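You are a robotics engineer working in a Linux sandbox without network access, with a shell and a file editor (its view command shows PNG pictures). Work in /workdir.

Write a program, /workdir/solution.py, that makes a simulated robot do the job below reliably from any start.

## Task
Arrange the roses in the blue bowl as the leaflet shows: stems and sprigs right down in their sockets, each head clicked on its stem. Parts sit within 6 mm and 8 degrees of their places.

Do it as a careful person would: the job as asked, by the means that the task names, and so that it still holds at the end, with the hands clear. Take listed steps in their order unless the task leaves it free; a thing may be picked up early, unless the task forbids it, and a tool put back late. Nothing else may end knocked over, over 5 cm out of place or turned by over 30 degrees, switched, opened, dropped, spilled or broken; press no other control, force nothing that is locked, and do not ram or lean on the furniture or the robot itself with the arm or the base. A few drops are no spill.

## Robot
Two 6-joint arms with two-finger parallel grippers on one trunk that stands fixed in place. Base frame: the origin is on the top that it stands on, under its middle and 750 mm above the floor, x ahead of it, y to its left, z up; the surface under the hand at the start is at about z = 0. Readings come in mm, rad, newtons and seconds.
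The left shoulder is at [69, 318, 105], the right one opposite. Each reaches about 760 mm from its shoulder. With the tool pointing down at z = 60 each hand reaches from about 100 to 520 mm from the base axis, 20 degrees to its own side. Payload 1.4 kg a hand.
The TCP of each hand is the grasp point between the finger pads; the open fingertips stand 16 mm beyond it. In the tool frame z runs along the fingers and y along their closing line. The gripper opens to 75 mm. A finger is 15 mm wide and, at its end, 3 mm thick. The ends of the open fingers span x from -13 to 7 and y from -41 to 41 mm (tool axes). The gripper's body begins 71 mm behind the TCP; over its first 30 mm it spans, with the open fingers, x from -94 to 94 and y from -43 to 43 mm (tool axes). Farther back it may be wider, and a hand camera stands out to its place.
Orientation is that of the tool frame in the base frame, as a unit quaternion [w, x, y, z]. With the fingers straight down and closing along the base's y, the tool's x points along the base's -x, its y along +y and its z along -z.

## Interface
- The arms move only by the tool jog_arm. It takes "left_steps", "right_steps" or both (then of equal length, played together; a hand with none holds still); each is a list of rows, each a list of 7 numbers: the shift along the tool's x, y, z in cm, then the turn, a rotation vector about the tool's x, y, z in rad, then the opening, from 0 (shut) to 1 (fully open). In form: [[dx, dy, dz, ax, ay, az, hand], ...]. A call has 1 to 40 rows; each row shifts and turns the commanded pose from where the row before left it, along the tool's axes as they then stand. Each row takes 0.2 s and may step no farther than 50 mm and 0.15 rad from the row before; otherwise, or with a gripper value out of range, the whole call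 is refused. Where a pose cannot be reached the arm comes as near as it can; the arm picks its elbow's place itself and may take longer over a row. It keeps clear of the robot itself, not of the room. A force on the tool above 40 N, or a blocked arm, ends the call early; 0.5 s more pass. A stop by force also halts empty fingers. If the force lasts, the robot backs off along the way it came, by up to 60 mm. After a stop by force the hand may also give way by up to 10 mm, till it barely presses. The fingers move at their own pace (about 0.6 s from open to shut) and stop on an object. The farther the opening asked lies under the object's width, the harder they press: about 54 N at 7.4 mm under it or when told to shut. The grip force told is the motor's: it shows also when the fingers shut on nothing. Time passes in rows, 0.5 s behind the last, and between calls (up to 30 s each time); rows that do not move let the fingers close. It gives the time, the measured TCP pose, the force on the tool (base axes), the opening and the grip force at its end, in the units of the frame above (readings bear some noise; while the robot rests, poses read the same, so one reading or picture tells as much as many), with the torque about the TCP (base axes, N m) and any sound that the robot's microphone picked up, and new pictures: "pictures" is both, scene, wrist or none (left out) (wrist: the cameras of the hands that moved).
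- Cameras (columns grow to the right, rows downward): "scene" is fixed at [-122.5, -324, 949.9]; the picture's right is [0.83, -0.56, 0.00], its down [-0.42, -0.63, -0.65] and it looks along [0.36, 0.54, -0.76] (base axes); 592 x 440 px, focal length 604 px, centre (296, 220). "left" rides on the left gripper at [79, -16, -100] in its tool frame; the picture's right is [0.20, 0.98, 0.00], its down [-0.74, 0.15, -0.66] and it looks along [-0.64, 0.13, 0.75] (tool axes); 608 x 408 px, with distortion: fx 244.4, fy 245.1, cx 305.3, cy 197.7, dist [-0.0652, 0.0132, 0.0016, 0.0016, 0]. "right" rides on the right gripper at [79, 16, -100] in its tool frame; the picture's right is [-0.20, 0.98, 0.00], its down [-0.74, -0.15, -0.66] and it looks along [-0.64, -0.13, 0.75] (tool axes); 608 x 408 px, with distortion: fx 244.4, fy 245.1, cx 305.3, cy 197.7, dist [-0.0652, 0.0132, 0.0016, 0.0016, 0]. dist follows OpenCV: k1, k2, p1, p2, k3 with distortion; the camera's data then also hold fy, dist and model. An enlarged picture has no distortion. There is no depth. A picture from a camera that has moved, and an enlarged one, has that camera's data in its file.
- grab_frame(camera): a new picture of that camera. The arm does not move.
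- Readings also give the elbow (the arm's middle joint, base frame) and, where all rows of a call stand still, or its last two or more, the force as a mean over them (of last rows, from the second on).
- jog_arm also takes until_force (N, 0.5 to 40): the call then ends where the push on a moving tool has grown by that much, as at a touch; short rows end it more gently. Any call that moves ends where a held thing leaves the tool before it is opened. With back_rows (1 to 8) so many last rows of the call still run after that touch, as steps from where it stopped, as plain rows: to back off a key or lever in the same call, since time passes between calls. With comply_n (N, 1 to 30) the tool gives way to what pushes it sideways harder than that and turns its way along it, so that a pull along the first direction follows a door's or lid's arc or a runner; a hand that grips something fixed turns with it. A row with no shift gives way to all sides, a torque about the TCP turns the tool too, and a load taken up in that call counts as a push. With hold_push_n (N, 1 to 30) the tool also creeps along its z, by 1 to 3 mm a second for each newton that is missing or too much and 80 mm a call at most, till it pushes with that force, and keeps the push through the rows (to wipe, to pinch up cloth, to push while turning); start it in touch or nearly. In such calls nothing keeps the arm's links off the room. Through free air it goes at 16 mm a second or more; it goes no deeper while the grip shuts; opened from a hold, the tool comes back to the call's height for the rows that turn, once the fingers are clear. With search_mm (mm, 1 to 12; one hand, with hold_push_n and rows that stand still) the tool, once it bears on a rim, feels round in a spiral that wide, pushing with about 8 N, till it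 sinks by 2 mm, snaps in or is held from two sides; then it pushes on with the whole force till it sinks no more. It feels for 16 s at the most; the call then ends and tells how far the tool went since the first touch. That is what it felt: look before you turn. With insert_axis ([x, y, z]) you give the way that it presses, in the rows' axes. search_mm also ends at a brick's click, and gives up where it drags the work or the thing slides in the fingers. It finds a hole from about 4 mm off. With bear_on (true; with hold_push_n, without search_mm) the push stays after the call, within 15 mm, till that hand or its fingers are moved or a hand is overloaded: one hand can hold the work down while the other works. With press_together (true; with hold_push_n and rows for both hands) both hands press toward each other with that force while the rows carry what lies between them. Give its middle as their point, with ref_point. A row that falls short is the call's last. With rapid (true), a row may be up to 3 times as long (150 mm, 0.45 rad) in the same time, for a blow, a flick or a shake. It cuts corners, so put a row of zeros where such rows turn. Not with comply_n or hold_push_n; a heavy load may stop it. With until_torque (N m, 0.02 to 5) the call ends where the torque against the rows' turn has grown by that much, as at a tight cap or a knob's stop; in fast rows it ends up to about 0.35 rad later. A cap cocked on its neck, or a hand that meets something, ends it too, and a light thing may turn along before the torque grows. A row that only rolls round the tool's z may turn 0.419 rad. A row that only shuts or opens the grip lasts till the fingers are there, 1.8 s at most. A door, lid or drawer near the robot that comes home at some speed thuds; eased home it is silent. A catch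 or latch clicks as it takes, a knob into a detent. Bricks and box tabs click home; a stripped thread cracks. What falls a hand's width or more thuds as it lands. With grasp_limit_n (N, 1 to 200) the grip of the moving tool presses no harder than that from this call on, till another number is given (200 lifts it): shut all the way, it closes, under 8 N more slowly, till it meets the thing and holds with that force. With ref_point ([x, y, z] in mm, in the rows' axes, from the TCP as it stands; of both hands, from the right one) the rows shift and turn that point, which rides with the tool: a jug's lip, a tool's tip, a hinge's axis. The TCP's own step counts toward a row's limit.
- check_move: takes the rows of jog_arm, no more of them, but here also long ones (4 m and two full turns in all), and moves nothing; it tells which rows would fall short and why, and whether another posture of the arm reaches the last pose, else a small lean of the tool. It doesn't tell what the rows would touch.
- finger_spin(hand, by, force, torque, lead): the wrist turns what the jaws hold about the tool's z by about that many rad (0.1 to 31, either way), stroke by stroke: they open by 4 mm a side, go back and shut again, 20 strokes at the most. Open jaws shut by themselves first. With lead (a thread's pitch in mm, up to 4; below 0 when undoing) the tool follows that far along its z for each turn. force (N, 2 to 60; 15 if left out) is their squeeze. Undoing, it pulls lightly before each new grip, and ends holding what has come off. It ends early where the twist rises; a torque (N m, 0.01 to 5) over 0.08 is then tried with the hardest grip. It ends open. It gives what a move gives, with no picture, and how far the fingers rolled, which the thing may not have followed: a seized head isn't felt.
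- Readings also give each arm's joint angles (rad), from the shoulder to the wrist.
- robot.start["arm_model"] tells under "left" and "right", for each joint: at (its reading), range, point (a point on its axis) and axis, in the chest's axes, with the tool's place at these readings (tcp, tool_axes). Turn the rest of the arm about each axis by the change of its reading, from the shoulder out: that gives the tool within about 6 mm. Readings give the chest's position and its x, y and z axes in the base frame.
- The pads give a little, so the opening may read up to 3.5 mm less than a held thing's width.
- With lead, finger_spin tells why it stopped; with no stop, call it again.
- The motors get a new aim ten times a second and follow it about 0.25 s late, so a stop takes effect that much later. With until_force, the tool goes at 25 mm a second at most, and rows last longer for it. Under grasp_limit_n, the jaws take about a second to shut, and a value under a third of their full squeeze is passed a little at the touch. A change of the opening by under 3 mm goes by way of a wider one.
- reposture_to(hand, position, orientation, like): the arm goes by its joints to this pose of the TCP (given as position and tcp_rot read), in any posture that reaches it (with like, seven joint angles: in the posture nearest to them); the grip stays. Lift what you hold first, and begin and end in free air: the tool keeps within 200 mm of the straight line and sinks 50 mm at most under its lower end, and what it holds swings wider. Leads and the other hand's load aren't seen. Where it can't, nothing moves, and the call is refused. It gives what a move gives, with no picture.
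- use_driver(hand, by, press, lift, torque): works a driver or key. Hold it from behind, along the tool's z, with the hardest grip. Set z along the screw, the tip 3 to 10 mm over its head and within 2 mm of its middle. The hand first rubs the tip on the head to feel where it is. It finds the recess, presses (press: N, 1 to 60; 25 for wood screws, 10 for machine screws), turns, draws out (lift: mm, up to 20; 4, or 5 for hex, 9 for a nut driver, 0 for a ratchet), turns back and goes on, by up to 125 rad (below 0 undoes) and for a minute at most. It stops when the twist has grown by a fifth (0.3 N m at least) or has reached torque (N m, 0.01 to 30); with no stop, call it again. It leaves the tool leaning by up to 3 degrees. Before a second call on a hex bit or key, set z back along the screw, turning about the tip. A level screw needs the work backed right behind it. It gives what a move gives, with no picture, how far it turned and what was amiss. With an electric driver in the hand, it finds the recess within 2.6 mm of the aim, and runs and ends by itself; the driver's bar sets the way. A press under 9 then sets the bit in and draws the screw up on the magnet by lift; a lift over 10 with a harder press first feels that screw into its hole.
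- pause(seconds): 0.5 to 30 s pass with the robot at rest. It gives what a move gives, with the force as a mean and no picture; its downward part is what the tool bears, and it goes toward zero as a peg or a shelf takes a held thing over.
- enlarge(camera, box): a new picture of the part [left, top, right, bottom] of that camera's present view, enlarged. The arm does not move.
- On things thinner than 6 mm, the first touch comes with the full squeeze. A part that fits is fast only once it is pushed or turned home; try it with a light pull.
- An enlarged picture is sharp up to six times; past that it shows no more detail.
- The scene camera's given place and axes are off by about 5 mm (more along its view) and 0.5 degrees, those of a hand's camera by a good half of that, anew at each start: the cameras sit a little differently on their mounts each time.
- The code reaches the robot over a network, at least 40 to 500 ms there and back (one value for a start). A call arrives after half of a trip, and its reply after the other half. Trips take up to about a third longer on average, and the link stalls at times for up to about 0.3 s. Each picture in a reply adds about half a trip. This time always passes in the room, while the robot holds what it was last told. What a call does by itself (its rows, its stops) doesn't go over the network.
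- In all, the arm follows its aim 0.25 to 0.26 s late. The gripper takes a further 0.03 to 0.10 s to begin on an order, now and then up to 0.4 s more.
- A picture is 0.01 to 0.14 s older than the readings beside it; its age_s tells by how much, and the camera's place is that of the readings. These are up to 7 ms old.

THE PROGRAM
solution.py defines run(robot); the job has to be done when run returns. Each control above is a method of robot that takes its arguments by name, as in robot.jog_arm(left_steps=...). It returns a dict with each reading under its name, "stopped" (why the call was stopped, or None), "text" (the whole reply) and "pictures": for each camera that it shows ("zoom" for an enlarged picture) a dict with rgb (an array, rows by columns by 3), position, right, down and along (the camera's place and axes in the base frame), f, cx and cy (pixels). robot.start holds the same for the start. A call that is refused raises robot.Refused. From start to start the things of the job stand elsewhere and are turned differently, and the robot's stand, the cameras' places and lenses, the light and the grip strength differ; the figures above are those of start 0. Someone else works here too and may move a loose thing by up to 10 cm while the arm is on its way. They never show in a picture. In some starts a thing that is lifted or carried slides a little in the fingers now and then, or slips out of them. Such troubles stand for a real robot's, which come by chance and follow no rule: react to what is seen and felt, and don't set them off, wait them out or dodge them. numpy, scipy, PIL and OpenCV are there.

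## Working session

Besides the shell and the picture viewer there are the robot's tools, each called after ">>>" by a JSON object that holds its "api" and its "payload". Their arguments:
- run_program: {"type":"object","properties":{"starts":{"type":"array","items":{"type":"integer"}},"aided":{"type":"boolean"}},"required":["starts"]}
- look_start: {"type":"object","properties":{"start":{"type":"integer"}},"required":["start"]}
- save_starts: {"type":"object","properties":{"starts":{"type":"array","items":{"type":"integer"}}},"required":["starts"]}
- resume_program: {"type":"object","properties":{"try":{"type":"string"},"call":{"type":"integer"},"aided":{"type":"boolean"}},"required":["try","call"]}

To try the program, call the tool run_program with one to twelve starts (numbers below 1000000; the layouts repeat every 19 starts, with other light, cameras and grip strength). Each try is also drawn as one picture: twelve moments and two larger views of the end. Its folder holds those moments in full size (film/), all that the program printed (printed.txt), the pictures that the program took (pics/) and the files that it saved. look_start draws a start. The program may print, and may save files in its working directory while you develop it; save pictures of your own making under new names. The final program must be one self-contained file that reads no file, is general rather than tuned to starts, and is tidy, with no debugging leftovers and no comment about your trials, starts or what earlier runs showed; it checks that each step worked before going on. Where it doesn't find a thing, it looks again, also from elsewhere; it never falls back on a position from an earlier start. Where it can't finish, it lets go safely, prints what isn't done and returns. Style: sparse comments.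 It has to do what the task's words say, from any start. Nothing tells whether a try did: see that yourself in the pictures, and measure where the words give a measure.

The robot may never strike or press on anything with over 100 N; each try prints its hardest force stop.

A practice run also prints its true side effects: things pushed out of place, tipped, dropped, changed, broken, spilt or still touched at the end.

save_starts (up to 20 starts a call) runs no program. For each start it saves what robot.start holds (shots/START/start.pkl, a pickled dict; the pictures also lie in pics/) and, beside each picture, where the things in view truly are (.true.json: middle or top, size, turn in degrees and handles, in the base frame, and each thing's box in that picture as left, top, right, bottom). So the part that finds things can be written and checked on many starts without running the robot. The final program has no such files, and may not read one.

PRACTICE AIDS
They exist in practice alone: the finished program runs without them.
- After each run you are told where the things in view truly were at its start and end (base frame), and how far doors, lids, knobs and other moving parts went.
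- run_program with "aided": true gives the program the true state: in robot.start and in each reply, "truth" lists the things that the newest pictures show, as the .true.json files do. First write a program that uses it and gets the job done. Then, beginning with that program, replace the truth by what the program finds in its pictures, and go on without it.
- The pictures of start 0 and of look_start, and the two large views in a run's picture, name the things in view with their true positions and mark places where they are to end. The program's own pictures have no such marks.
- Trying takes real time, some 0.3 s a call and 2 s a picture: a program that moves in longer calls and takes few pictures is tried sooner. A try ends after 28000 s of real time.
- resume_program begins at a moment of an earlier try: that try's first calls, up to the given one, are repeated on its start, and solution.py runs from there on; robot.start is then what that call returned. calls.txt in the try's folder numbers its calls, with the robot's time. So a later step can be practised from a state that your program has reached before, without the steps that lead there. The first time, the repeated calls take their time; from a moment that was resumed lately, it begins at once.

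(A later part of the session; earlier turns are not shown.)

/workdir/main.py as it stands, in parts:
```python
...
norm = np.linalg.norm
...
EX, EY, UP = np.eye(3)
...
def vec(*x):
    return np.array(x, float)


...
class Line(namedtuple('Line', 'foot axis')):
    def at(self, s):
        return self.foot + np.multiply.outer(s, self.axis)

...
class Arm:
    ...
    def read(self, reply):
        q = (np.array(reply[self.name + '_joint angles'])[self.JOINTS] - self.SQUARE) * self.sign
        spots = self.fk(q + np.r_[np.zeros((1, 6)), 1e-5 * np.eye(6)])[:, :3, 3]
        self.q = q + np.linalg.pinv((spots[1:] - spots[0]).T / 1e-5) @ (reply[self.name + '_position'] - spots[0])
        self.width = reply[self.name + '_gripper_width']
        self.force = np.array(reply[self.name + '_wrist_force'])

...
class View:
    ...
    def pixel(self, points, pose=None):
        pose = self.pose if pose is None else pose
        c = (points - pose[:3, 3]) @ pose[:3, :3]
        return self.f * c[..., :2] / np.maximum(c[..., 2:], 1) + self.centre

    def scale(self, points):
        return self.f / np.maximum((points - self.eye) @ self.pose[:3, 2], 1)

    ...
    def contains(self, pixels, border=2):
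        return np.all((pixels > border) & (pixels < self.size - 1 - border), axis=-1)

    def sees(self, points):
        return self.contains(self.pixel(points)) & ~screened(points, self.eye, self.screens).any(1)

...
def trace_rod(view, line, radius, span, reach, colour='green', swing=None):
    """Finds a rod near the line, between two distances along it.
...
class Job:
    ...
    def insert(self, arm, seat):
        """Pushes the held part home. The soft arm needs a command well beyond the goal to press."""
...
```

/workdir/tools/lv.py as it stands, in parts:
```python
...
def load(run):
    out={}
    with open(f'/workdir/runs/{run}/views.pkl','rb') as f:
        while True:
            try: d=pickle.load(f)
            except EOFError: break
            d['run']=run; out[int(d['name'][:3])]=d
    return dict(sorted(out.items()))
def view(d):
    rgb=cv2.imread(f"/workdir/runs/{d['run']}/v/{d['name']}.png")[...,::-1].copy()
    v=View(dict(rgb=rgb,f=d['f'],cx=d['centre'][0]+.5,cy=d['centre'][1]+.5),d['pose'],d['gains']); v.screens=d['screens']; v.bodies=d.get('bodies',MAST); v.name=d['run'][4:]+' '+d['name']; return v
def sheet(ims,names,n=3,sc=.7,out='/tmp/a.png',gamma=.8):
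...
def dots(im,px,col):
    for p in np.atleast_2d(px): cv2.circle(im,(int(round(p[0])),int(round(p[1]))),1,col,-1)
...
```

```bash
cd /workdir && sed -n 478,540p runs/013_start46/out.txt | grep -v "  sight" | cut -c1-170; python3 - <<'E'
import re,glob,collections
c=collections.Counter()
for f in sorted(glob.glob('/workdir/runs/01[13]_start*/out.txt')):
    L=open(f).read().split('\n'); last=None
    for i,l in enumerate(L):
        m=re.search(r'stage (\d) (\w+)',l)
        if m: st=m.groups()
        if 'push' in l and 'snap' in l and 'snap' not in L[i-1]:
            print(f[14:25],st,l[l.index('push'):][:90],'| prev',L[i-1][L[i-1].index('push'):][:75] if 'push' in L[i-1] else '')
E
```

```text
[860 1425s cpu194] stage 3 left 19.77 3.86
[860 1425s cpu194] route left [ 8.97 20.97] 34 2
[868 1441s cpu195] align [-0.12 -2.42  1.36] slant 1.9 height 24.1 [-0.58 -0.33  0.68] [-0.68  0.01 -0.73] 
[872 1446s cpu195] align [-0.41  1.06 -0.44] slant 2.3 height 8.3 [-0.33  0.34  0.22] [-0.67  0.05 -0.74] 
[876 1452s cpu195] align [ 1.14  1.01 -0.91] slant 1.0 height 6.9 [-0.43  0.42  0.78] [-0.67  0.04 -0.74] 
[880 1457s cpu195] align [-0.39 -0.23  0.25] slant 0.6 height 7.9 [-0.32 -0.12 -0.01] [-0.67  0.05 -0.74] 
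[881 1459s cpu195] push -3 reached -1.8 [-0.25  1.   -0.46] [1.1 1.3 1.3] 46.40  
[882 1461s cpu195] push 8 reached 0.3 [ 2.1   0.24 -0.79] [1.3 0.7 4.1] 46.40   
[883 1462s cpu195] push 13 reached 1.0 [ 3.65 -0.84 -0.7 ] [1.5 3.9 6.2] 46.40    
[884 1463s cpu195] push 18 reached 1.1 [ 4.9  -1.32 -0.83] [1.  5.5 8. ] 46.40     
[885 1466s cpu195] push 18 reached 0.9 [ 6.08 -1.6  -1.05] [-0.9  2.3  6. ] 46.40      
[888 1467s cpu195] align [-1.49 -0.68  0.84] slant 0.6 height 20.9 [-0.1   0.33  0.6 ] [-0.66  0.04 -0.75] 
[890 1473s cpu195] settle left 1 [1.63 0.46 0.67]
[896 1480s cpu196] align [ 1.29  0.32 -0.56] slant 1.9 height 9.2 [-0.77  0.72 -0.27] [-0.67  0.06 -0.74] 
[900 1484s cpu196] align [-0.86  1.1  -0.33] slant 0.7 height 7.0 [-1.85  0.81 -0.18] [-0.68  0.05 -0.73] 
[902 1489s cpu196] settle left 1 [-0.2   1.37  1.49]
[904 1489s cpu196] align [-0.65  0.13  0.13] slant 0.6 height 8.1 [-1.36  0.37 -0.04] [-0.69  0.04 -0.73] 
[905 1491s cpu196] push -3 reached -2.7 [ 0.07 -0.46  0.22] [2.6 1.8 1.8] 46.40  
[906 1493s cpu196] push 8 reached 7.7 [-0.59 -0.44  0.42] [4.9 3.1 3.3] 46.40   
[907 1495s cpu196] push 13 reached 9.7 [ 0.98 -1.    0.24] [1.2 0.9 2.8] 46.40    snap
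[912 1499s cpu196] stands white head 3 2 0.44
[912 1499s cpu196] seated white head 3
[912 1499s cpu197] plan white head [499.52 220.4   10.43] 0.46 left 28.00 4
[917 1512s cpu197] sight 0.57 [-1.61 -2.07  0.  ]
[920 1518s cpu197] settle left 1 [-0.76 -1.21  1.17]
[921 1520s cpu197] grip 46.40
[922 1522s cpu198] stage 4 left 15.90 3.59
[924 1527s cpu199] route left [33.43 20.95] 12 2
[930 1541s cpu199] align [ 2.94 -0.03  1.85] slant 0.2 height 23.4 [-3.33  0.4   6.94] [-0.48 -0.   -0.88] 
[932 1546s cpu199] settle left 1 [-0.58 -1.01 -1.33]
[934 1546s cpu199] align [-0.85 -1.15 -0.53] slant 2.9 height 7.8 [-4.2   0.22  7.39] [-0.51 -0.01 -0.86] 
[938 1551s cpu199] align [ 0.08 -0.19  0.06] slant 3.7 height 6.9 [-5.18 -0.19  7.98] [-0.55 -0.03 -0.83] 
[940 1556s cpu199] settle left 1 [ 0.32 -1.2  -1.02]
[942 1556s cpu199] align [-0.94 -1.71 -0.57] slant 1.9 height 6.3 [-5.38 -0.56  7.81] [-0.58 -0.04 -0.81] 
[946 1561s cpu199] align [-0.64  0.2  -0.41] slant 1.6 height 6.5 [-6.31 -0.69  8.68] [-0.6  -0.05 -0.8 ] 
011_start19 ('2', 'left') push 13 reached 9.3 [ 1.84 -1.35 -0.09] [ 1.  -2.7  2.1] 46.50    snap | prev push 8 reached 7.5 [0.05 0.49 0.12] [ 1.3 -1.5  1.8] 46.50   
011_start19 ('0', 'left') push 13 reached 9.2 [ 0.74 -0.53 -0.19] [ 4.1 -0.9  6.1] 46.20    snap | prev push 8 reached 7.8 [ 0.57 -0.55 -0.14] [ 1.7 -0.4  1.6] 46.20   
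011_start19 ('1', 'left') push 13 reached 9.3 [ 0.37 -1.67  0.41] [2.2 2.4 3.8] 46.50    snap | prev push 8 reached 7.0 [ 0.34 -0.08  0.06] [1.7 3.3 3. ] 46.50   
011_start19 ('5', 'right') push 18 reached 10.1 [0.22 3.06 1.58] [ 2.  -1.1  0.7] 46.50     snap | prev push 13 reached 8.8 [-1.2   0.95  0.89] [2.4 0.9 0.6] 46.50    
011_start19 ('4', 'left') push 13 reached 8.9 [1.66 0.18 1.07] [-4.4 -1.   5.5] 46.50    snap | prev push 8 reached 6.8 [ 0.48 -0.02  0.31] [-1.2 -1.3  1.6] 46.50   
011_start20 ('2', 'left') push 18 reached 11.2 [1.2  0.52 0.25] [-1.7 -2.   5.3] 46.30     snap | prev push 13 reached 9.9 [0.35 0.19 0.08] [ 0.3 -1.9  1.5] 46.30    
011_start20 ('0', 'left') push 13 reached 8.2 [ 0.61 -0.49 -0.15] [3.3 0.2 5.1] 46.30    snap | prev push 8 reached 7.0 [ 0.57  0.81 -0.14] [2.  0.5 1.3] 46.30   
011_start20 ('1', 'left') push 13 reached 8.9 [ 2.59 -1.44  0.62] [-1.2  2.4  2.7] 46.80    snap | prev push 8 reached 7.6 [ 1.13 -1.33  0.43] [-0.3  4.1  3.5] 46.80   
011_start20 ('5', 'right') push 18 reached 10.6 [0.97 3.64 1.69] [ 1.8 -0.3  3.4] 46.00     snap | prev push 13 reached 8.7 [-0.75  2.69  1.71] [-0.2 -1.5  0.7] 46.00    
011_start20 ('4', 'left') push 13 reached 9.3 [ 0.98 -1.53  0.66] [-0.9 -0.4  3.6] 46.00    snap | prev push 8 reached 7.0 [-0.27 -0.57 -0.16] [-1.1  1.1  1.7] 46.00   
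011_start21 ('2', 'left') push 13 reached 9.0 [-0.16  0.06 -0.01] [-0.3 -2.1  4.2] 46.80    snap | prev push 8 reached 7.7 [-0.45 -0.41 -0.15] [-0.9 -1.7  0.4] 46.80   
011_start21 ('1', 'left') push 18 reached 9.8 [-0.85 -1.52  0.21] [-0.9  1.1  5.6] 46.20     snap | prev push 13 reached 8.5 [ 0.58 -1.48  0.39] [1.4 1.8 4.7] 46.20    
011_start21 ('0', 'left') push 18 reached 9.5 [ 0.61  0.38 -0.15] [1.3 0.8 4.4] 46.00     snap | prev push 13 reached 8.3 [ 0.91 -0.06 -0.23] [ 1.2 -0.4  3.1] 46.00    
011_start21 ('5', 'right') push 18 reached 10.2 [2.48 1.72 0.14] [3.  1.4 3.6] 45.80     snap | prev push 13 reached 9.0 [1.57 1.25 0.17] [2.1 0.2 1.7] 45.80    
011_start21 ('3', 'left') push 13 reached 9.7 [-0.22  0.53 -0.23] [1.2 2.1 1.9] 46.00    snap | prev push 8 reached 7.9 [ 0.18  0.03 -0.07] [1.  2.1 2.4] 46.00   
011_start21 ('4', 'left') push 13 reached 9.1 [0.13 2.   0.14] [-3.5 -1.6  3.2] 47.00    snap | prev push 8 reached 5.9 [-0.33  2.14 -0.15] [-0.4 -0.1  1.6] 47.00   
011_start22 ('0', 'left') push 13 reached 8.2 [ 1.07 -0.15 -0.27] [ 3.4 -0.3  6.3] 46.90    snap | prev push 8 reached 7.3 [ 0.22 -0.08 -0.06] [1.  0.7 0.6] 46.90   
011_start22 ('2', 'left') push 13 reached 8.8 [ 1.56 -0.45  0.1 ] [-0.6 -2.1  2.3] 46.60    snap | prev push 8 reached 7.6 [ 0.58 -0.33  0.  ] [-0.5 -1.4  1.3] 46.60   
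011_start22 ('1', 'left') push 13 reached 9.1 [ 1.57 -0.67  0.34] [0.2 1.4 2.4] 46.20    snap | prev push 8 reached 7.5 [ 0.64 -0.15  0.11] [0.  2.  0.9] 46.20   
011_start22 ('3', 'left') push 13 reached 8.8 [ 1.1  -0.28 -0.21] [0.5 0.8 0.3] 46.90    snap | prev push 8 reached 6.3 [ 0.54 -0.25 -0.04] [2.2 1.6 1.1] 46.90   
011_start22 ('4', 'left') push 13 reached 9.3 [ 1.98 -0.78  1.25] [-2.3  0.4  2.3] 46.60    snap | prev push 8 reached 7.8 [1.39 0.57 0.88] [-0.9 -1.2  1.8] 46.60   
011_start22 ('5', 'left') push 18 reached 9.4 [-0.02  1.6   0.87] [ 1.5 -1.8  3.2] 45.90     snap | prev push 13 reached 8.1 [-0.26 -0.33 -0.1 ] [ 0.8 -1.1  2.3] 45.90    
011_start23 ('0', 'left') push 13 reached 8.6 [ 0.04  0.08 -0.01] [ 1.4 -0.1  2.2] 46.40    snap | prev push 8 reached 7.4 [-0.88 -0.48  0.21] [5.3 0.4 4.7] 46.40   
011_start23 ('2', 'left') push 18 reached 9.3 [2.29 0.24 0.33] [-1.6 -2.3  5.8] 46.80     snap | prev push 13 reached 8.3 [ 2.21 -0.2   0.22] [-0.6 -2.   1.9] 46.80    
011_start23 ('1', 'left') push 13 reached 8.7 [ 1.   -1.47  0.42] [-0.8  1.5  2.5] 44.80    snap | prev push 8 reached 7.7 [ 0.4  -0.81  0.22] [1.6 3.3 4.2] 44.80   
011_start23 ('5', 'right') push 18 reached 10.2 [1.53 1.82 0.51] [-0.8 -2.8 -0.1] 44.40      snap | prev push 18 reached 9.1 [0.79 2.29 0.99] [-0.1 -0.1  2.3] 44.40     
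011_start23 ('3', 'left') push 18 reached 9.9 [ 0.91 -0.76  0.11] [1.  2.7 3.8] 46.40     snap | prev push 13 reached 8.8 [ 1.79 -0.5  -0.32] [0.6 1.4 1.5] 46.40    
011_start23 ('4', 'left') push 13 reached 8.9 [-0.41  2.16 -0.3 ] [-4.2 -1.9  3.3] 45.60    snap | prev push 8 reached 7.5 [-0.54  1.58 -0.37] [-0.4 -1.   1.4] 45.60   
011_start24 ('0', 'left') push 13 reached 9.5 [ 0.37 -1.2  -0.09] [1.7 1.5 3.7] 46.10    snap | prev push 8 reached 8.2 [ 0.76 -0.83 -0.19] [1.2 0.1 1.4] 46.10   
011_start24 ('2', 'left') push 13 reached 9.4 [1.29 0.56 0.29] [-0.7 -3.3  5.1] 46.80    snap | prev push 8 reached 7.6 [-0.42  0.24 -0.01] [ 0.4 -1.   1.5] 46.80   
011_start24 ('1', 'left') push 13 reached 9.4 [ 1.14 -0.58  0.27] [0.9 1.5 2.2] 46.80    snap | prev push 8 reached 7.0 [-1.01 -0.33 -0.05] [1.2 1.6 2. ] 46.80   
011_start24 ('5', 'right') push 18 reached 10.4 [1.49 1.87 0.53] [ 0.7 -1.4  3. ] 46.40      snap | prev push 18 reached 9.7 [1.26 2.69 1.05] [1.5 0.4 1.9] 46.40     
011_start24 ('3', 'left') push 13 reached 9.2 [ 1.28 -0.1  -0.35] [-0.5  0.4 -0.6] 46.40    snap | prev push 8 reached 7.8 [-0.99 -0.05  0.34] [2.9 1.8 3.4] 46.40   
011_start24 ('4', 'left') push 13 reached 9.1 [1.51 1.77 0.92] [-3.  -0.5  4.4] 46.80    snap | prev push 8 reached 6.5 [ 0.97 -0.27  0.62] [-3.6 -3.2  4.3] 46.80   
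011_start25 ('0', 'left') push 18 reached 9.5 [ 0.24 -0.83 -0.06] [0.6 0.2 5.4] 46.80     snap | prev push 13 reached 8.2 [ 1.09 -0.29 -0.27] [ 0.7 -0.2  2.9] 46.80    
011_start25 ('2', 'left') push 13 reached 9.4 [ 1.66 -0.99 -0.  ] [ 0.8 -1.6  5. ] 46.00    snap | prev push 8 reached 7.9 [-0.24  0.83  0.15] [-2.7 -2.1  1.6] 46.00   
011_start25 ('1', 'left') push 13 reached 8.8 [ 2.01 -1.46  0.57] [-0.4  1.5  1.6] 46.00    snap | prev push 8 reached 7.0 [ 0.29 -0.75  0.2 ] [0.  2.3 1.4] 46.00   
011_start25 ('5', 'right') push 18 reached 10.5 [-0.31  3.51  2.  ] [-0.3 -2.1  2.5] 46.40      snap | prev push 18 reached 9.8 [0.13 3.95 2.1 ] [ 0.2 -1.8  1.5] 46.40     
011_start25 ('3', 'left') push 13 reached 9.9 [ 0.79  0.2  -0.37] [1.2 1.9 0.5] 45.20    snap | prev push 8 reached 8.0 [-0.32  0.02  0.1 ] [3.3 3.3 3.4] 45.20   
011_start27 ('0', 'left') push 18 reached 9.3 [ 0.48 -1.61 -0.11] [0.2 0.9 4.2] 46.80     snap | prev push 13 reached 7.9 [ 1.02 -1.44 -0.25] [3.7 0.3 4.9] 46.80    
011_start27 ('2', 'left') push 13 reached 9.0 [1.89 0.61 0.39] [ 0.7 -0.6  1.9] 46.80    snap | prev push 8 reached 7.4 [0.08 0.2  0.05] [ 0.1 -5.5  4. ] 46.80   
011_start27 ('1', 'left') push 13 reached 9.4 [ 1.66 -0.81  0.38] [0.1 2.  4. ] 46.80    snap | prev push 8 reached 8.1 [ 1.36 -0.75  0.33] [0.6 2.6 2.4] 46.80   
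011_start27 ('5', 'right') push 18 reached 10.4 [-0.31  2.68  1.53] [ 1.2 -0.1  2.3] 43.90      snap | prev push 18 reached 9.7 [0.18 2.86 1.47] [-0.4  0.1  4.5] 43.90     
011_start27 ('3', 'left') push 13 reached 9.4 [ 1.28 -0.5  -0.12] [0.3 0.1 0.3] 45.20    snap | prev push 8 reached 7.5 [-0.27 -0.39  0.29] [1.2 1.4 0.7] 45.20   
011_start27 ('4', 'left') push 13 reached 9.4 [0.77 1.38 0.46] [-1.8 -1.2  3.7] 47.10    snap | prev push 8 reached 7.5 [0.51 0.64 0.31] [-0.4 -1.   1.6] 47.10   
013_start28 ('0', 'left') push 13 reached 9.1 [-0.16  0.15  0.04] [0.7 0.3 2.6] 46.20    snap | prev push 8 reached 7.9 [ 0.46  0.94 -0.12] [ 0.1 -1.   1.7] 46.50   
013_start28 ('2', 'left') push 18 reached 9.9 [2.03 1.05 0.49] [-2.1 -1.6  5.2] 46.50     snap | prev push 13 reached 8.4 [ 1.53 -0.57  0.08] [ 1.2 -1.8  3.6] 46.50    
013_start28 ('1', 'left') push 13 reached 9.4 [ 1.53 -1.08  0.43] [-0.4  0.8  3.4] 46.90    snap | prev push 8 reached 6.9 [-0.75  0.56 -0.21] [-0.4 -2.6  3.8] 46.90   
013_start28 ('5', 'left') push 13 reached 9.1 [-0.18 -0.72 -0.35] [-0.1 -1.3  1.9] 46.90    snap | prev push 8 reached 1.9 [ 0.76 -0.87 -0.7 ] [ 0.9 -1.3  3.4] 46.90   
013_start28 ('3', 'left') push 13 reached 9.5 [ 0.86 -0.8   0.15] [0.2 0.2 1.6] 46.50    snap | prev push 8 reached 7.3 [-0.37 -0.34  0.31] [1.4 0.8 1.7] 46.50   
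013_start28 ('4', 'right') push 30 reached 11.0 [0.7  7.62 0.61] [-1.1 -3.6  0.9] 46.90        snap | prev push 24 reached 10.6 [1.85 6.57 1.32] [-0.8  2.4  2.7] 46.90       
013_start29 ('2', 'left') push 13 reached 8.8 [ 2.02 -0.26  0.19] [-0.6 -1.9  2.2] 46.20    snap | prev push 8 reached 7.2 [ 0.74 -0.16  0.06] [ 0.1 -1.4  1.4] 46.20   
013_start29 ('0', 'left') push 13 reached 9.3 [ 0.63  0.14 -0.16] [4.  0.1 6.4] 45.90    snap | prev push 8 reached 7.7 [-0.02  0.35  0.  ] [ 4.7 -0.2  3.3] 45.90   
013_start29 ('1', 'left') push 13 reached 9.1 [ 1.23 -1.08  0.39] [1.1 2.9 4.7] 46.20    snap | prev push 8 reached 7.4 [ 0.2  -0.08  0.04] [0.1 0.6 1.3] 46.20   
013_start29 ('3', 'left') push 13 reached 9.1 [ 1.43 -1.66  0.43] [1.4 2.1 2.1] 46.60    snap | prev push 8 reached 7.1 [ 0.6  -0.9   0.29] [1.1 1.3 0.8] 46.60   
013_start29 ('5', 'left') push 13 reached 8.6 [0.18 0.13 0.01] [ 0.5 -1.9  2.8] 46.20    snap | prev push 8 reached 7.4 [ 0.68  0.01 -0.21] [ 1.1 -2.3  0.8] 46.20   
013_start29 ('4', 'left') push 13 reached 8.9 [ 3.24 -1.43  2.04] [-1.5  1.7  3.4] 45.50    snap | prev push 8 reached 7.0 [ 0.09 -0.29  0.06] [-0.7 -1.4  1.9] 45.50   
013_start30 ('0', 'left') push 13 reached 8.4 [ 0.89  1.45 -0.23] [1.3 0.  1.3] 46.80    snap | prev push 8 reached 7.4 [-0.03  1.99 -0.  ] [ 1.4 -0.5  0.9] 46.80   
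013_start30 ('2', 'left') push 13 reached 9.4 [ 1.44 -1.25 -0.11] [ 0.1 -0.7  2.4] 46.20    snap | prev push 8 reached 6.7 [0.85 0.91 0.31] [-0.2 -1.6  1.9] 46.20   
013_start30 ('1', 'left') push 13 reached 9.5 [ 1.14 -2.26  0.62] [0.9 0.2 2.6] 46.50    snap | prev push 8 reached 7.8 [ 1.31 -0.67  0.3 ] [ 0.  -3.3 -1.7] 46.50   
013_start30 ('5', 'right') push 13 reached 10.0 [0.22 1.38 0.68] [-1.5 -1.2  1.2] 46.80    snap | prev push 8 reached 6.1 [-0.25  0.94  0.6 ] [-3.4 -4.6 -3.2] 46.80   
013_start30 ('3', 'left') push 13 reached 9.5 [ 1.15 -1.62  0.49] [1.2 1.3 2.8] 46.20    snap | prev push 8 reached 8.2 [ 0.66 -1.09  0.37] [1.  0.5 1.9] 46.20   
013_start31 ('0', 'left') push 13 reached 8.4 [ 0.52 -0.92 -0.13] [ 0.6 -0.9  2.1] 46.80    snap | prev push 8 reached 7.2 [ 0.57 -0.22 -0.14] [1.8 0.7 1.1] 46.80   
013_start31 ('2', 'left') push 13 reached 9.1 [ 3.11 -0.22  0.31] [ 0.  -2.2  1.6] 47.00    snap | prev push 8 reached 7.3 [0.21 0.66 0.17] [ 0.1 -0.2  1.5] 47.00   
013_start31 ('3', 'left') push 13 reached 9.1 [ 1.59 -0.93  0.01] [1.1 1.8 1.3] 45.90    snap | prev push 8 reached 6.9 [ 0.7   0.56 -0.51] [0.5 1.7 0.8] 45.90   
013_start31 ('5', 'left') push 13 reached 8.9 [0.92 1.39 0.48] [ 1.6 -1.2  2.3] 45.40    snap | prev push 8 reached 7.6 [ 0.83 -0.15 -0.34] [ 1.7 -1.2  2.1] 45.40   
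013_start31 ('4', 'left') push 13 reached 9.0 [ 1.91 -0.92  1.24] [-2.  -0.6  1.1] 47.00    snap | prev push 8 reached 6.8 [-0.09  0.88 -0.07] [-1.  -1.   0.8] 47.20   
013_start39 ('0', 'left') push 13 reached 9.0 [ 0.63 -0.96 -0.16] [1.1 0.2 2.3] 46.50    snap | prev push 8 reached 7.4 [ 1.21 -0.17 -0.31] [2.  0.1 2. ] 46.50   
013_start39 ('2', 'left') push 13 reached 9.0 [0.96 1.18 0.38] [-0.9 -0.3  2.6] 46.00    snap | prev push 8 reached 7.5 [-0.04  1.56  0.33] [ 0.2 -0.4  0.6] 46.00   
013_start39 ('1', 'left') push 13 reached 9.2 [2.   1.03 0.  ] [-0.7  2.   3.1] 46.40    snap | prev push 8 reached 7.1 [ 0.22 -0.76  0.2 ] [0.7 2.3 3.5] 46.40   
013_start39 ('5', 'left') push 13 reached 8.7 [0.05 0.48 0.25] [ 0.4 -2.3  3.4] 47.10    snap | prev push 8 reached 7.5 [-0.25  0.01  0.08] [ 2.2 -1.7  2.1] 47.10   
013_start39 ('3', 'left') push 13 reached 9.1 [ 1.29  0.33 -0.59] [2.7 3.6 3.5] 46.00    snap | prev push 8 reached 6.8 [ 0.27  0.29 -0.25] [4.9 5.4 3.7] 46.20   
013_start39 ('4', 'left') push 13 reached 9.1 [ 0.66 -1.42  0.42] [-1.3 -1.1  2.7] 46.00    snap | prev push 8 reached 6.7 [0.2  0.35 0.12] [-0.8 -1.2  1.6] 46.00   
013_start42 ('0', 'left') push 13 reached 9.3 [ 0.63 -0.78 -0.16] [2.  0.3 4.8] 46.50    snap | prev push 8 reached 7.7 [ 0.13 -0.05 -0.03] [3.1 0.  3.5] 46.50   
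013_start42 ('2', 'left') push 18 reached 9.5 [2.73 2.58 0.92] [-1.4 -1.3  4.3] 46.50     snap | prev push 13 reached 8.3 [2.23 0.7  0.45] [-0.6 -1.6  2.6] 46.50    
013_start42 ('1', 'left') push 13 reached 9.2 [ 1.91 -0.63  0.37] [-0.2  1.1  2.4] 45.60    snap | prev push 8 reached 7.2 [-0.05  0.73 -0.17] [0.9 1.  1.5] 45.60   
013_start42 ('5', 'left') push 13 reached 8.6 [-0.05 -0.56 -0.29] [ 0.8 -2.   3.8] 45.90    snap | prev push 8 reached 7.4 [ 0.12 -1.02 -0.59] [ 0.6 -1.5  2.5] 45.90   
013_start42 ('3', 'left') push 13 reached 9.4 [ 0.06 -1.2   0.63] [1.7 0.9 1.9] 46.80    snap | prev push 8 reached 8.2 [-0.5  -0.51  0.43] [1.3 2.1 1.6] 46.80   
013_start42 ('4', 'left') push 13 reached 9.1 [ 1.54 -0.33  0.97] [-2.   0.6  6.9] 46.80    snap | prev push 8 reached 6.9 [0.69 0.03 0.44] [-0.8 -1.4  0.8] 46.80   
013_start46 ('2', 'left') push 13 reached 8.9 [0.67 0.23 0.13] [-1.5 -0.6  1.9] 46.30    snap | prev push 8 reached 6.4 [-0.1   0.94  0.2 ] [ 0.1 -3.   2.7] 46.30   
013_start46 ('0', 'left') push 13 reached 9.4 [ 0.93 -0.03 -0.23] [1.1 0.5 4.1] 46.90    snap | prev push 8 reached 7.4 [ 0.05  0.69 -0.01] [-1.7  2.2 -0.7] 46.90   
013_start46 ('1', 'left') push 13 reached 9.5 [-0.09 -2.59  0.55] [-0.2  1.8  1.9] 46.90    snap | prev push 8 reached 7.1 [-0.77 -1.3   0.18] [0.9 3.  2. ] 46.90   
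013_start46 ('5', 'right') push 18 reached 10.1 [-0.16  4.08  2.22] [0.9 0.5 1.8] 46.40     snap | prev push 13 reached 7.3 [-1.82  3.12  2.24] [-0.3 -0.2  0.8] 46.40    
013_start46 ('3', 'left') push 13 reached 9.7 [ 0.98 -1.    0.24] [1.2 0.9 2.8] 46.40    snap | prev push 8 reached 7.7 [-0.59 -0.44  0.42] [4.9 3.1 3.3] 46.40   
013_start46 ('4', 'left') push 13 reached 10.0 [0.33 1.63 0.47] [-1.4 -0.3  3.2] 46.00    snap | prev push 8 reached 7.6 [-0.5   2.1   0.03] [-1.6 -1.3  1.9] 46.00   
```

```bash
cd /workdir && for s in 28 29 39 42; do echo == $s; grep -E "TROUBLE|plan sprig|stock" runs/013_start$s/out.txt | cut -c1-150 | head -14; done
```

```text
== 28
[63 88s cpu18] stock 15 ste [223 341   8]; ste [174 340   8]; ste [277 342   8]; ste [326 340   8]; ste [378 340   8]; ste [435 345   8]; spr [426 274
[234 402s cpu34] plan sprig [425.96 273.68   8.  ] 0.18 left 52.00 6
[260 444s cpu36] plan sprig [358.88 281.92   8.  ] 0.37 left 28.00 8
[292 498s cpu39] plan sprig [350.65 108.71   8.  ] 0.50 left 28.00 7
[500 902s cpu59] TROUBLE the left arm cannot reach along the way
[606 1089s cpu65] TROUBLE the white head does not go home
[704 1294s cpu90] stock 0 
[704 1294s cpu90] TROUBLE no sprig is to be seen
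[755 1383s cpu104] stock 1 spr [237 157  72]
[755 1383s cpu105] plan sprig [236.69 156.62  71.68] 0.01 right 28.00 8
[758 1396s cpu105] TROUBLE the sprig is not where it was
[834 1529s cpu124] stock 1 spr [255 135  73]
[834 1529s cpu125] plan sprig [255.1  134.59  73.43] 0.00 right 44.00 8
[837 1542s cpu125] TROUBLE the sprig is not where it was
== 29
[63 80s cpu18] stock 15 ste [235 360   8]; ste [393 362   8]; ste [288 361   8]; ste [497 362   8]; ste [445 362   8]; ste [340 361   8]; spr [422 298
[272 415s cpu36] plan sprig [490.64 291.5    8.  ] 0.14 left 60.00 6
[275 424s cpu37] TROUBLE the sprig is not where it was
[331 510s cpu53] stock 11 spr [492 291   8]; spr [423 299   8]; spr [415 123   8]; red [144  92   2]; red [491  53   9]; red [490 136   9]; red [311 4
[331 510s cpu54] plan sprig [415.36 122.63   8.  ] 0.49 left 28.00 8
[365 583s cpu57] plan sprig [491.78 290.79   8.  ] 0.03 left 60.00 6
[368 590s cpu58] TROUBLE the sprig is not where it was
[423 663s cpu74] stock 10 spr [492 291   8]; spr [423 299   8]; red [144  93   1]; red [491 136   8]; red [492  52   7]; red [323 461  -7]; whi [406  
[423 663s cpu74] plan sprig [422.51 298.8    8.  ] 0.59 left 28.00 7
[454 728s cpu77] plan sprig [491.79 290.63   8.  ] 0.01 left 60.00 6
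[457 733s cpu77] TROUBLE the sprig is not where it was
[513 821s cpu98] stock 9 spr [493 291   8]; red [144  93   3]; red [491 136   8]; red [492  52   8]; red [324 461  -8]; whi [323  53  11]; whi [406  5
[513 821s cpu98] plan sprig [493.12 291.48   8.  ] 0.00 left 60.00 6
[516 841s cpu98] TROUBLE the sprig is not where it was
== 39
[64 98s cpu19] stock 14 ste [297 401   8]; ste [401 400   8]; ste [348 399   8]; ste [506 399   8]; ste [453 397   8]; ste [245 397   8]; spr [430 336
[248 427s cpu35] plan sprig [425.04 162.68   8.  ] 0.03 left 60.00 6
[251 432s cpu35] TROUBLE the sprig is not where it was
[307 524s cpu52] stock 10 spr [430 336   8]; spr [423 162   8]; spr [501 333   8]; red [157 140   2]; red [498  91   9]; red [498 175   9]; red [332 4
[307 524s cpu53] plan sprig [501.15 332.99   8.  ] 0.14 left 52.00 6
[340 587s cpu56] plan sprig [423.24 162.3    8.  ] 0.11 left 28.00 8
[381 658s cpu61] plan sprig [430.13 335.92   8.  ] 0.58 left 28.00 7
== 42
[63 97s cpu18] stock 14 ste [397 405   8]; ste [291 404   8]; ste [502 404   8]; ste [449 405   8]; ste [343 403   8]; ste [239 401   8]; spr [425 340
[253 431s cpu35] plan sprig [420.08 166.24   8.  ] 0.04 left 60.00 6
[256 437s cpu35] TROUBLE the sprig is not where it was
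[312 544s cpu52] stock 11 spr [426 341   8]; spr [420 167   8]; spr [495 332   8]; red [493  94   9]; red [494 178   8]; red [208 101   9][-0.89 -0.01
[312 544s cpu53] plan sprig [494.58 332.29   8.  ] 0.16 left 52.00 6
[342 603s cpu55] plan sprig [420.04 166.8    8.  ] 0.11 left 28.00 8
[368 650s cpu57] plan sprig [425.75 340.59   8.  ] 0.56 left 28.00 7
[618 1136s cpu88] stock 1 spr [289 159 149][-0.48  0.8  -0.37]
[618 1136s cpu88] TROUBLE no sprig is within reach
[689 1264s cpu103] stock 0 
[689 1264s cpu103] TROUBLE no sprig is to be seen
[760 1393s cpu118] stock 1 spr [324 206  67]
[760 1393s cpu118] plan sprig [323.57 206.18  66.71] 0.00 right 60.00 8
[763 1404s cpu119] TROUBLE the sprig is not where it was
```

```bash
cd /workdir && cat > /tmp/p.py <<'E'
import sys; sys.path.insert(0,'/workdir/tools')
from lv import *
ims=[];names=[]
for run,calls in (('013_start29',(275,368,457)),('013_start39',(251,)),('013_start42',(256,)),('013_start28',(237,238,239))):
    D=load(run)
    for d in D.values():
        if d['call'] in calls and 'pre' in d['name']:
            v=view(d); im=v.rgb.copy()
            p=min(d['loose'],key=lambda p:norm(v.pixel(p.line.at(66))-v.size/2))
            P=p.line.at(np.arange(0,120,4.)); s=v.sees(P)
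            dots(im,v.pixel(P[s]),(255,255,0)); dots(im,v.pixel(P[~s]),(255,0,0))
            ims.append(im); names.append(v.name)
sheet(ims,names,3,.7)
E
python3 /tmp/p.py
```

```text
(no output)
```

View /tmp/a.png

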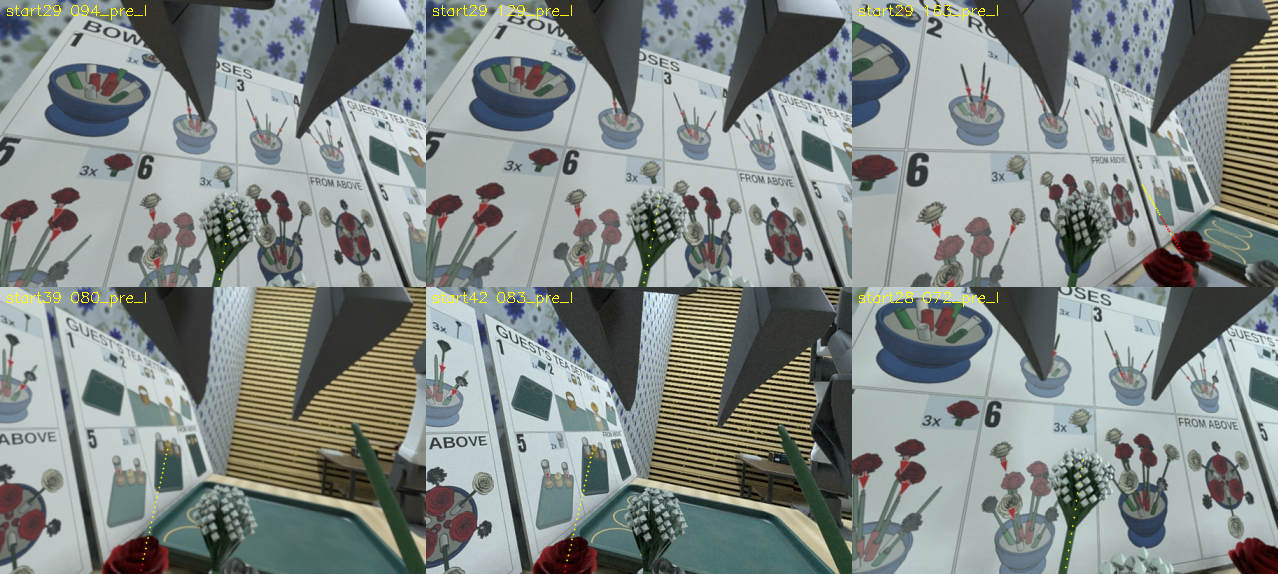

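```bash
cd /workdir && for s in 39 42; do grep -E "^\[6[34] .* rod" runs/013_start$s/out.txt | cut -c1-120; done; for s in 28 42; do echo == $s;  grep -E "stands (sprig|stem)" runs/013_start$s/out.txt | tail -12 | cut -c1-100; done; cat tools/stock.py; cat /tmp/s2.py
```

```text
[64 98s cpu12] rod 0.92 0.95 stem [296.84 400.89   8.  ] [0. 0. 1.]
[64 98s cpu13] rod 0.92 0.91 stem [400.83 400.02   8.  ] [0. 0. 1.]
[64 98s cpu13] rod 0.84 0.87 stem [348.26 399.03   8.  ] [0. 0. 1.]
[64 98s cpu13] rod 0.83 0.79 stem [506.45 399.32   8.  ] [0. 0. 1.]
[64 98s cpu13] rod 0.82 0.76 stem [452.6  397.17   8.  ] [0. 0. 1.]
[64 98s cpu14] rod 0.79 0.81 stem [245.03 396.83   8.  ] [0. 0. 1.]
[64 98s cpu14] rod 0.68 0.79 sprig [429.75 335.52   8.  ] [0. 0. 1.]
[64 98s cpu14] rod 0.58 0.71 sprig [425.04 162.68   8.  ] [0. 0. 1.]
[64 98s cpu15] rod 0.58 0.49 stem [462.19 307.8  120.07] [ 0.81  0.39 -0.44]
[63 97s cpu11] rod 0.94 0.91 stem [396.57 404.64   8.  ] [0. 0. 1.]
[63 97s cpu11] rod 0.89 0.95 stem [291.31 404.09   8.  ] [0. 0. 1.]
[63 97s cpu12] rod 0.87 0.80 stem [501.6  403.87   8.  ] [0. 0. 1.]
[63 97s cpu12] rod 0.85 0.79 stem [449.22 404.71   8.  ] [0. 0. 1.]
[63 97s cpu12] rod 0.83 0.87 stem [343.5  402.87   8.  ] [0. 0. 1.]
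[63 97s cpu12] rod 0.82 0.92 stem [238.92 401.19   8.  ] [0. 0. 1.]
[63 97s cpu13] rod 0.74 0.88 sprig [425.23 340.4    8.  ] [0. 0. 1.]
[63 97s cpu13] rod 0.72 0.90 sprig [420.08 166.24   8.  ] [0. 0. 1.]
[63 97s cpu13] rod 0.68 0.60 stem [527.76 358.14  71.62] [-0.67 -0.53  0.52]
[63 97s cpu14] rod 0.56 0.81 sprig [166.57  39.08  80.44] [-0.28 -0.58  0.76]
== 28
[811 1484s cpu115] stands sprig 8 5 9
[811 1484s cpu115] stands sprig 7 4 6
[811 1484s cpu115] stands sprig 6 6 6
[834 1529s cpu120] stands sprig 8 1 4
[834 1529s cpu120] stands sprig 7 3 4
[834 1529s cpu120] stands sprig 6 3 3
[888 1634s cpu134] stands sprig 8 4 8
[888 1634s cpu134] stands sprig 7 4 5
[888 1634s cpu134] stands sprig 6 7 7
[911 1680s cpu137] stands sprig 8 2 4
[911 1680s cpu137] stands sprig 7 3 4
[911 1680s cpu137] stands sprig 6 3 3
== 42
[737 1352s cpu111] stands sprig 8 5 8
[737 1352s cpu111] stands sprig 7 7 8
[737 1352s cpu111] stands sprig 6 6 6
[760 1393s cpu115] stands sprig 8 1 5
[760 1393s cpu115] stands sprig 7 3 5
[760 1393s cpu115] stands sprig 6 4 4
[813 1486s cpu127] stands sprig 8 5 9
[813 1486s cpu127] stands sprig 7 7 7
[813 1486s cpu127] stands sprig 6 7 7
[836 1529s cpu130] stands sprig 8 3 5
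[836 1529s cpu130] stands sprig 7 4 5
[836 1529s cpu130] stands sprig 6 2 2
import sys,glob,re,json,numpy as np
for d in sorted(glob.glob('/workdir/runs/%s_*'%sys.argv[1]),key=lambda d:int(d.split('start')[-1])):
    n=int(d.split('start')[-1]); T=json.load(open('/workdir/shots/%d/pics/000_scene.true.json'%(n%19)))['things']
    T=[(dict(zip(('rose stem','green sprig','red rose head','white rose head'),('ste','spr','red','whi'))).get(t['name']),np.array(t['centre'][:2])) for t in T if 'centre' in t]; T=[t for t in T if t[0]]
    l=next((l for l in open(d+'/out.txt') if ' stock ' in l),'')
    F=[(k,np.array(p.split(),float)[:2],a) for k,p,a in re.findall(r'(ste|spr|red|whi) \[([^\]]*)\](\[[^\]]*\])?',l)]
    if not F: print(n,'no stock'); continue
    off=np.median([min((p-c for kk,c in T if kk==k),key=np.linalg.norm) for k,p,a in F],axis=0)
    s=[]
    for k,p,a in F:
        m=[i for i,(kk,c) in enumerate(T) if kk==k and np.linalg.norm(p-off-c)<(70 if a else 12)]
        if m: T.pop(m[0])
        else: s.append('extra %s %s%s'%(k,(p-off).round(),a))
    print(n,off.round(),s,['missing %s %s'%t for t in T])
import glob,re,numpy as np,collections,sys
H=[];Rr=[];c=collections.Counter()
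for f in glob.glob('/workdir/runs/%s_*/out.txt'%sys.argv[1]):
    for l in open(f):
        m=re.search(r'seated (-?[\d.]+) \[(.*)\]',l)
        if m: H.append([float(m[1])]+[float(x) for x in m[2].split()])
        m=re.search(r'seated (\[.*?\]) \[(.*)\]',l)
        if m: c[m[1]]+=1; Rr.append([float(x) for x in m[2].split()])
np.set_printoptions(precision=2,suppress=True,linewidth=200)
H=np.array(H); print(np.sort(H[:,0])); print(np.sort(H[:,3])); print(c); print(np.sort(np.array(Rr)[:,2]))
```

```bash
cd /workdir && cat > /tmp/p.py <<'E'
import sys; sys.path.insert(0,'/workdir/tools')
from lv import *
ims=[];names=[]
def crop(v,P,col,c,r=70):
    k=150/(r*v.scale(c)); c=v.pixel(c); M=np.array([[k,0,150-k*c[0]],[0,k,150-k*c[1]]])
    im=cv2.warpAffine(v.rgb,M,(300,300),flags=cv2.INTER_CUBIC); im=(255*(im/255.)**.75).astype(np.uint8)
    s=v.sees(P); q=v.pixel(P)*k+M[:,2]; dots(im,q[s],(255,255,0)); dots(im,q[~s],(255,0,0)); im=im[...,::-1].copy(); cv2.putText(im,v.name[5:]+col,(3,12),0,.45,(0,255,255),1); return im
D=load('013_start39')
for d in D.values():
    if d['call']<=64 and 'wide' in d['name']:
        v=view(d); L=Line(vec(501,333,8),UP)
        if v.contains(v.pixel(L.at(60))): ims.append(crop(v,L.at(np.arange(0,121,10.)),'',L.at(60)))
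D=load('013_start28')
for d in D.values():
    if 812<=d['call']<=834 and 'wide' in d['name']:
        v=view(d); L=d['placed'].get(('sprig',8)); L=L.line
        ims.append(crop(v,L.at(np.arange(36,85,6.)),' %d'%bool(trace_rod(v,L,2.25,(36,84),4,swing=.1)),L.at(60)))
while len(ims)%5: ims.append(ims[0]*0)
cv2.imwrite('/tmp/a.png',np.vstack([np.hstack(ims[i:i+5]) for i in range(0,len(ims),5)]))
E
python3 /tmp/p.py
```

```text
(no output)
```

View /tmp/a.png

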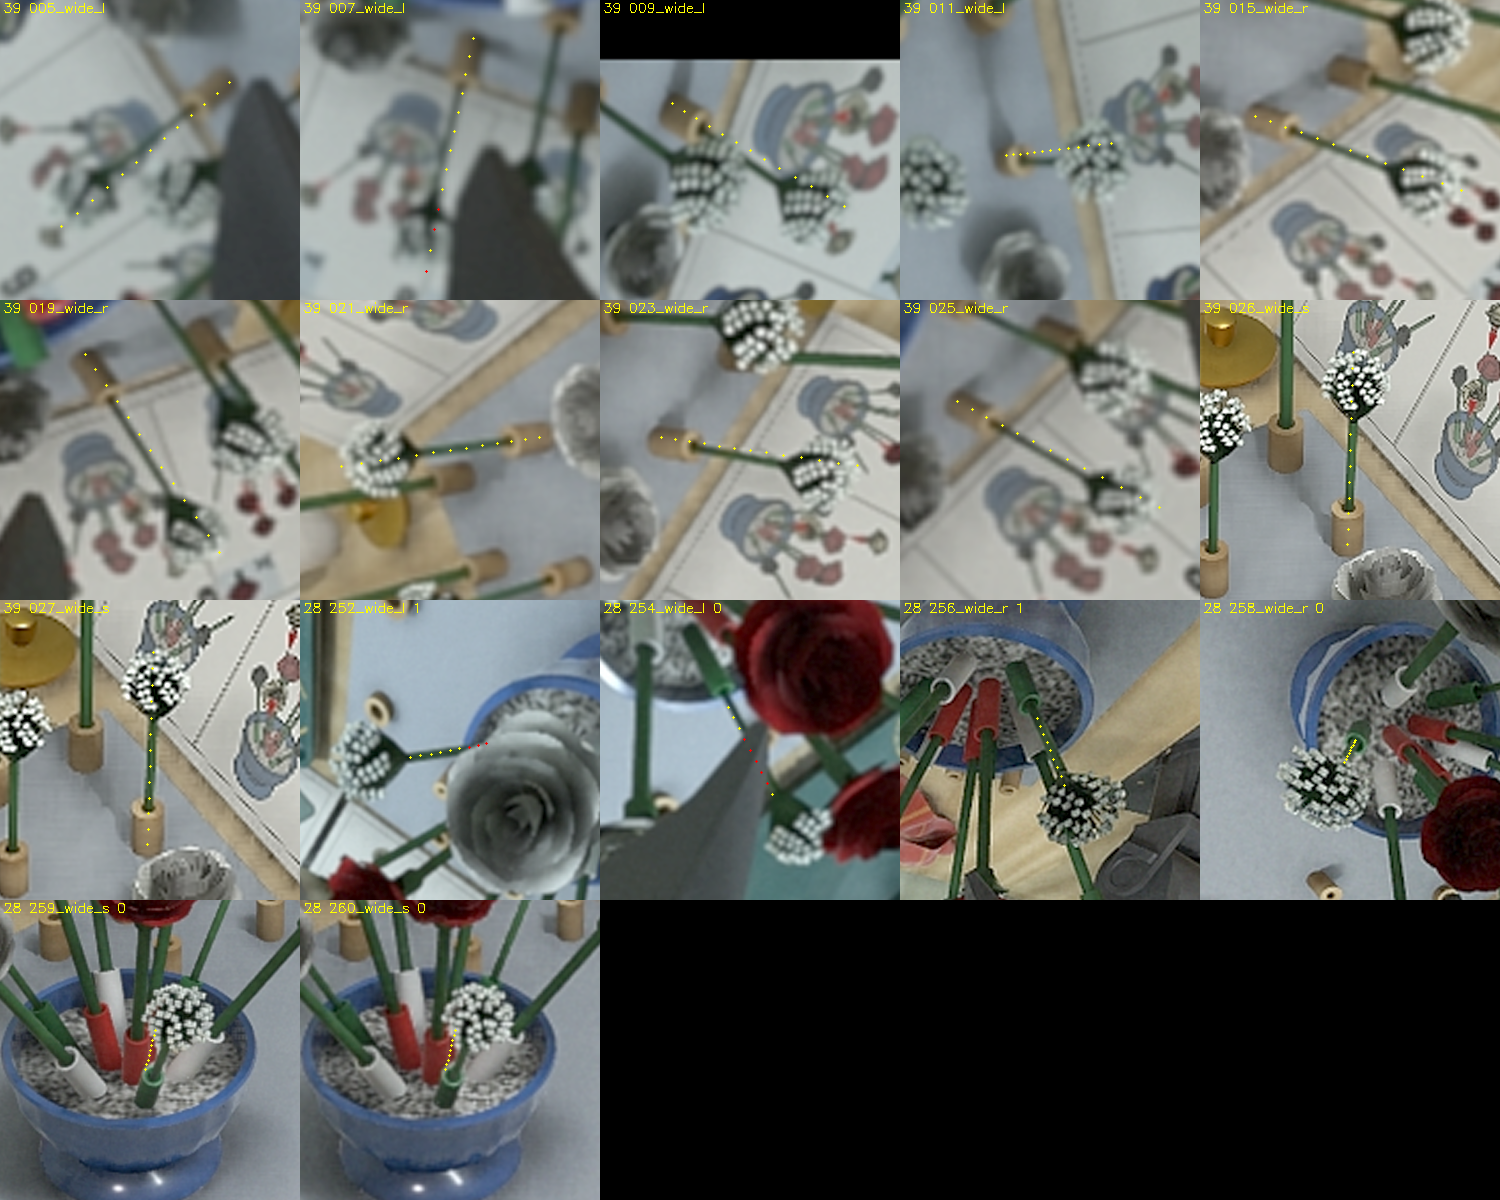

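```bash
cd /workdir && cat > /tmp/p.py <<'E'
import sys; sys.path.insert(0,'/workdir/tools')
from lv import *
D=load('013_start46'); v=[view(d) for d in D.values() if ('wide' in d['name'] and 332<=d['call']<=383) or ('pre' in d['name'] and 575<=d['call']<=581)]
print([x.name for x in v])
p=vec(510,285,16); v=[x for x in v if x.contains(x.pixel(p),30)]
v.sort(key=lambda x:-x.scale(p)); v=v[:4]
D=load('013_start31'); w=[view(d) for d in D.values() if 'pre' in d['name']][-1:]+[view(d) for d in D.values() if 'wide_s' in d['name']][-1:]
sheet([x.rgb for x in v+w],[x.name for x in v+w],3,.8)
E
python3 /tmp/p.py; grep -E "stock|rod " runs/013_start46/out.txt | cut -c1-130 | sed -n 10,22p;  grep -E "plan red|check|TROUBLE" runs/013_start31/out.txt | cut -c1-330 | head -12
```

```text
['start46 108_wide_l', 'start46 110_wide_l', 'start46 112_wide_l', 'start46 114_wide_l', 'start46 116_wide_l', 'start46 118_wide_r', 'start46 120_wide_r', 'start46 122_wide_r', 'start46 123_wide_r', 'start46 125_wide_r', 'start46 126_wide_s', 'start46 127_wide_s', 'start46 216_pre_l']
[62 78s cpu18] stock 15 ste [246 360   8]; ste [404 363   8]; ste [510 364   8]; ste [299 362   8]; spr [471 249  13][ 0.74  0.67 
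[383 621s cpu58] rod 0.87 1.02 sprig [471.46 251.34  13.08] [ 0.76  0.65 -0.01]
[383 621s cpu61] stock 7 spr [471 251  13][ 0.76  0.65 -0.01]; red [258  87   9]; red [502 138   8]; red [503  54   8]; whi [335  
[431 698s cpu72] rod 0.85 1.00 sprig [470.33 248.6   13.73] [ 0.74  0.68 -0.03]
[431 698s cpu76] stock 7 spr [470 249  14][ 0.74  0.68 -0.03]; red [258  87   9]; red [502 137   9]; red [503  54   9]; whi [418  
[479 782s cpu88] rod 0.82 0.93 sprig [470.62 250.69  13.85] [ 0.76  0.65 -0.04]
[479 782s cpu93] stock 7 spr [471 251  14][ 0.76  0.65 -0.04]; red [258  87  10]; red [502 137   9]; red [504  54   8]; whi [419  
[527 860s cpu107] rod 0.86 0.99 sprig [470.   247.69  13.95] [ 0.73  0.68 -0.03]
[527 860s cpu111] stock 7 spr [470 248  14][ 0.73  0.68 -0.03]; red [257  87  10]; red [502 137   9]; red [503  53   9]; whi [335 
[575 939s cpu127] rod 0.88 1.20 sprig [470.17 250.86   7.14] [0.74 0.65 0.18]
[575 939s cpu133] stock 7 spr [470 251   7][0.74 0.65 0.18]; red [257  87  11]; red [502 137  10]; red [502  53  10]; whi [336  53
[632 1038s cpu146] rod 0.86 0.87 sprig [469.59 247.79  16.32] [ 0.75  0.65 -0.06]
[632 1038s cpu150] stock 7 spr [470 248  16][ 0.75  0.65 -0.06]; red [257  87  10]; red [502 136   9]; red [502  53   9]; whi [336
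[342 584s cpu46] plan red head [493.55  63.13  10.28] 0.67 left 44.00 0
[343 584s cpu46] check left left hand would fall short: row 15, 16, 17, 18 (row 15: the arm would meet the other arm; short by 8.0 mm and 0.017 rad; no clear posture reaches the last pose from here; it does with the tool turned by [-0.175, -0.052, -0.192] rad about the base axes) [ 0.28 -0.57  0.41  1.26  0.12 -0.93] [-0.66  0.5
[373 635s cpu48] plan red head [493.74 147.2    9.59] 0.68 left 44.00 2
[404 686s cpu50] plan red head [180.32 242.18   1.51] 0.14 left 44.00 1
[412 704s cpu50] check left left hand would fall short: row 3, 4, 5, 6 (row 3: the arm would meet the robot's body; short by 10.0 mm and 0.0 rad; another posture of the arm reaches the last pose) [ 0.09 -0.71  0.92  1.25  0.72  1.34] [ 0.11 -0.69  1.15  1.02  0.72  1.37]
[412 704s cpu50] TROUBLE the left arm cannot get there
[465 786s cpu65] plan red head [180.27 242.4    1.85] 0.16 left 44.00 1
[469 804s cpu66] check left left hand would fall short: row 3, 4, 5, 6 (row 3: the arm would meet the robot's body; short by 9.0 mm and 0.0 rad; another posture of the arm reaches the last pose) [ 0.09 -0.71  0.92  1.26  0.72  1.35] [ 0.11 -0.69  1.15  1.02  0.72  1.37]
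[469 804s cpu66] TROUBLE the left arm cannot get there
[522 897s cpu85] plan red head [180.13 242.6    2.04] 0.17 left 44.00 1
[526 918s cpu88] check left left hand would fall short: row 3, 4, 5, 6 (row 3: the arm would meet the robot's body; short by 8.0 mm and 0.0 rad; another posture of the arm reaches the last pose) [ 0.09 -0.71  0.91  1.26  0.72  1.35] [ 0.11 -0.69  1.15  1.02  0.72  1.36]
[526 918s cpu88] TROUBLE the left arm cannot get there
```

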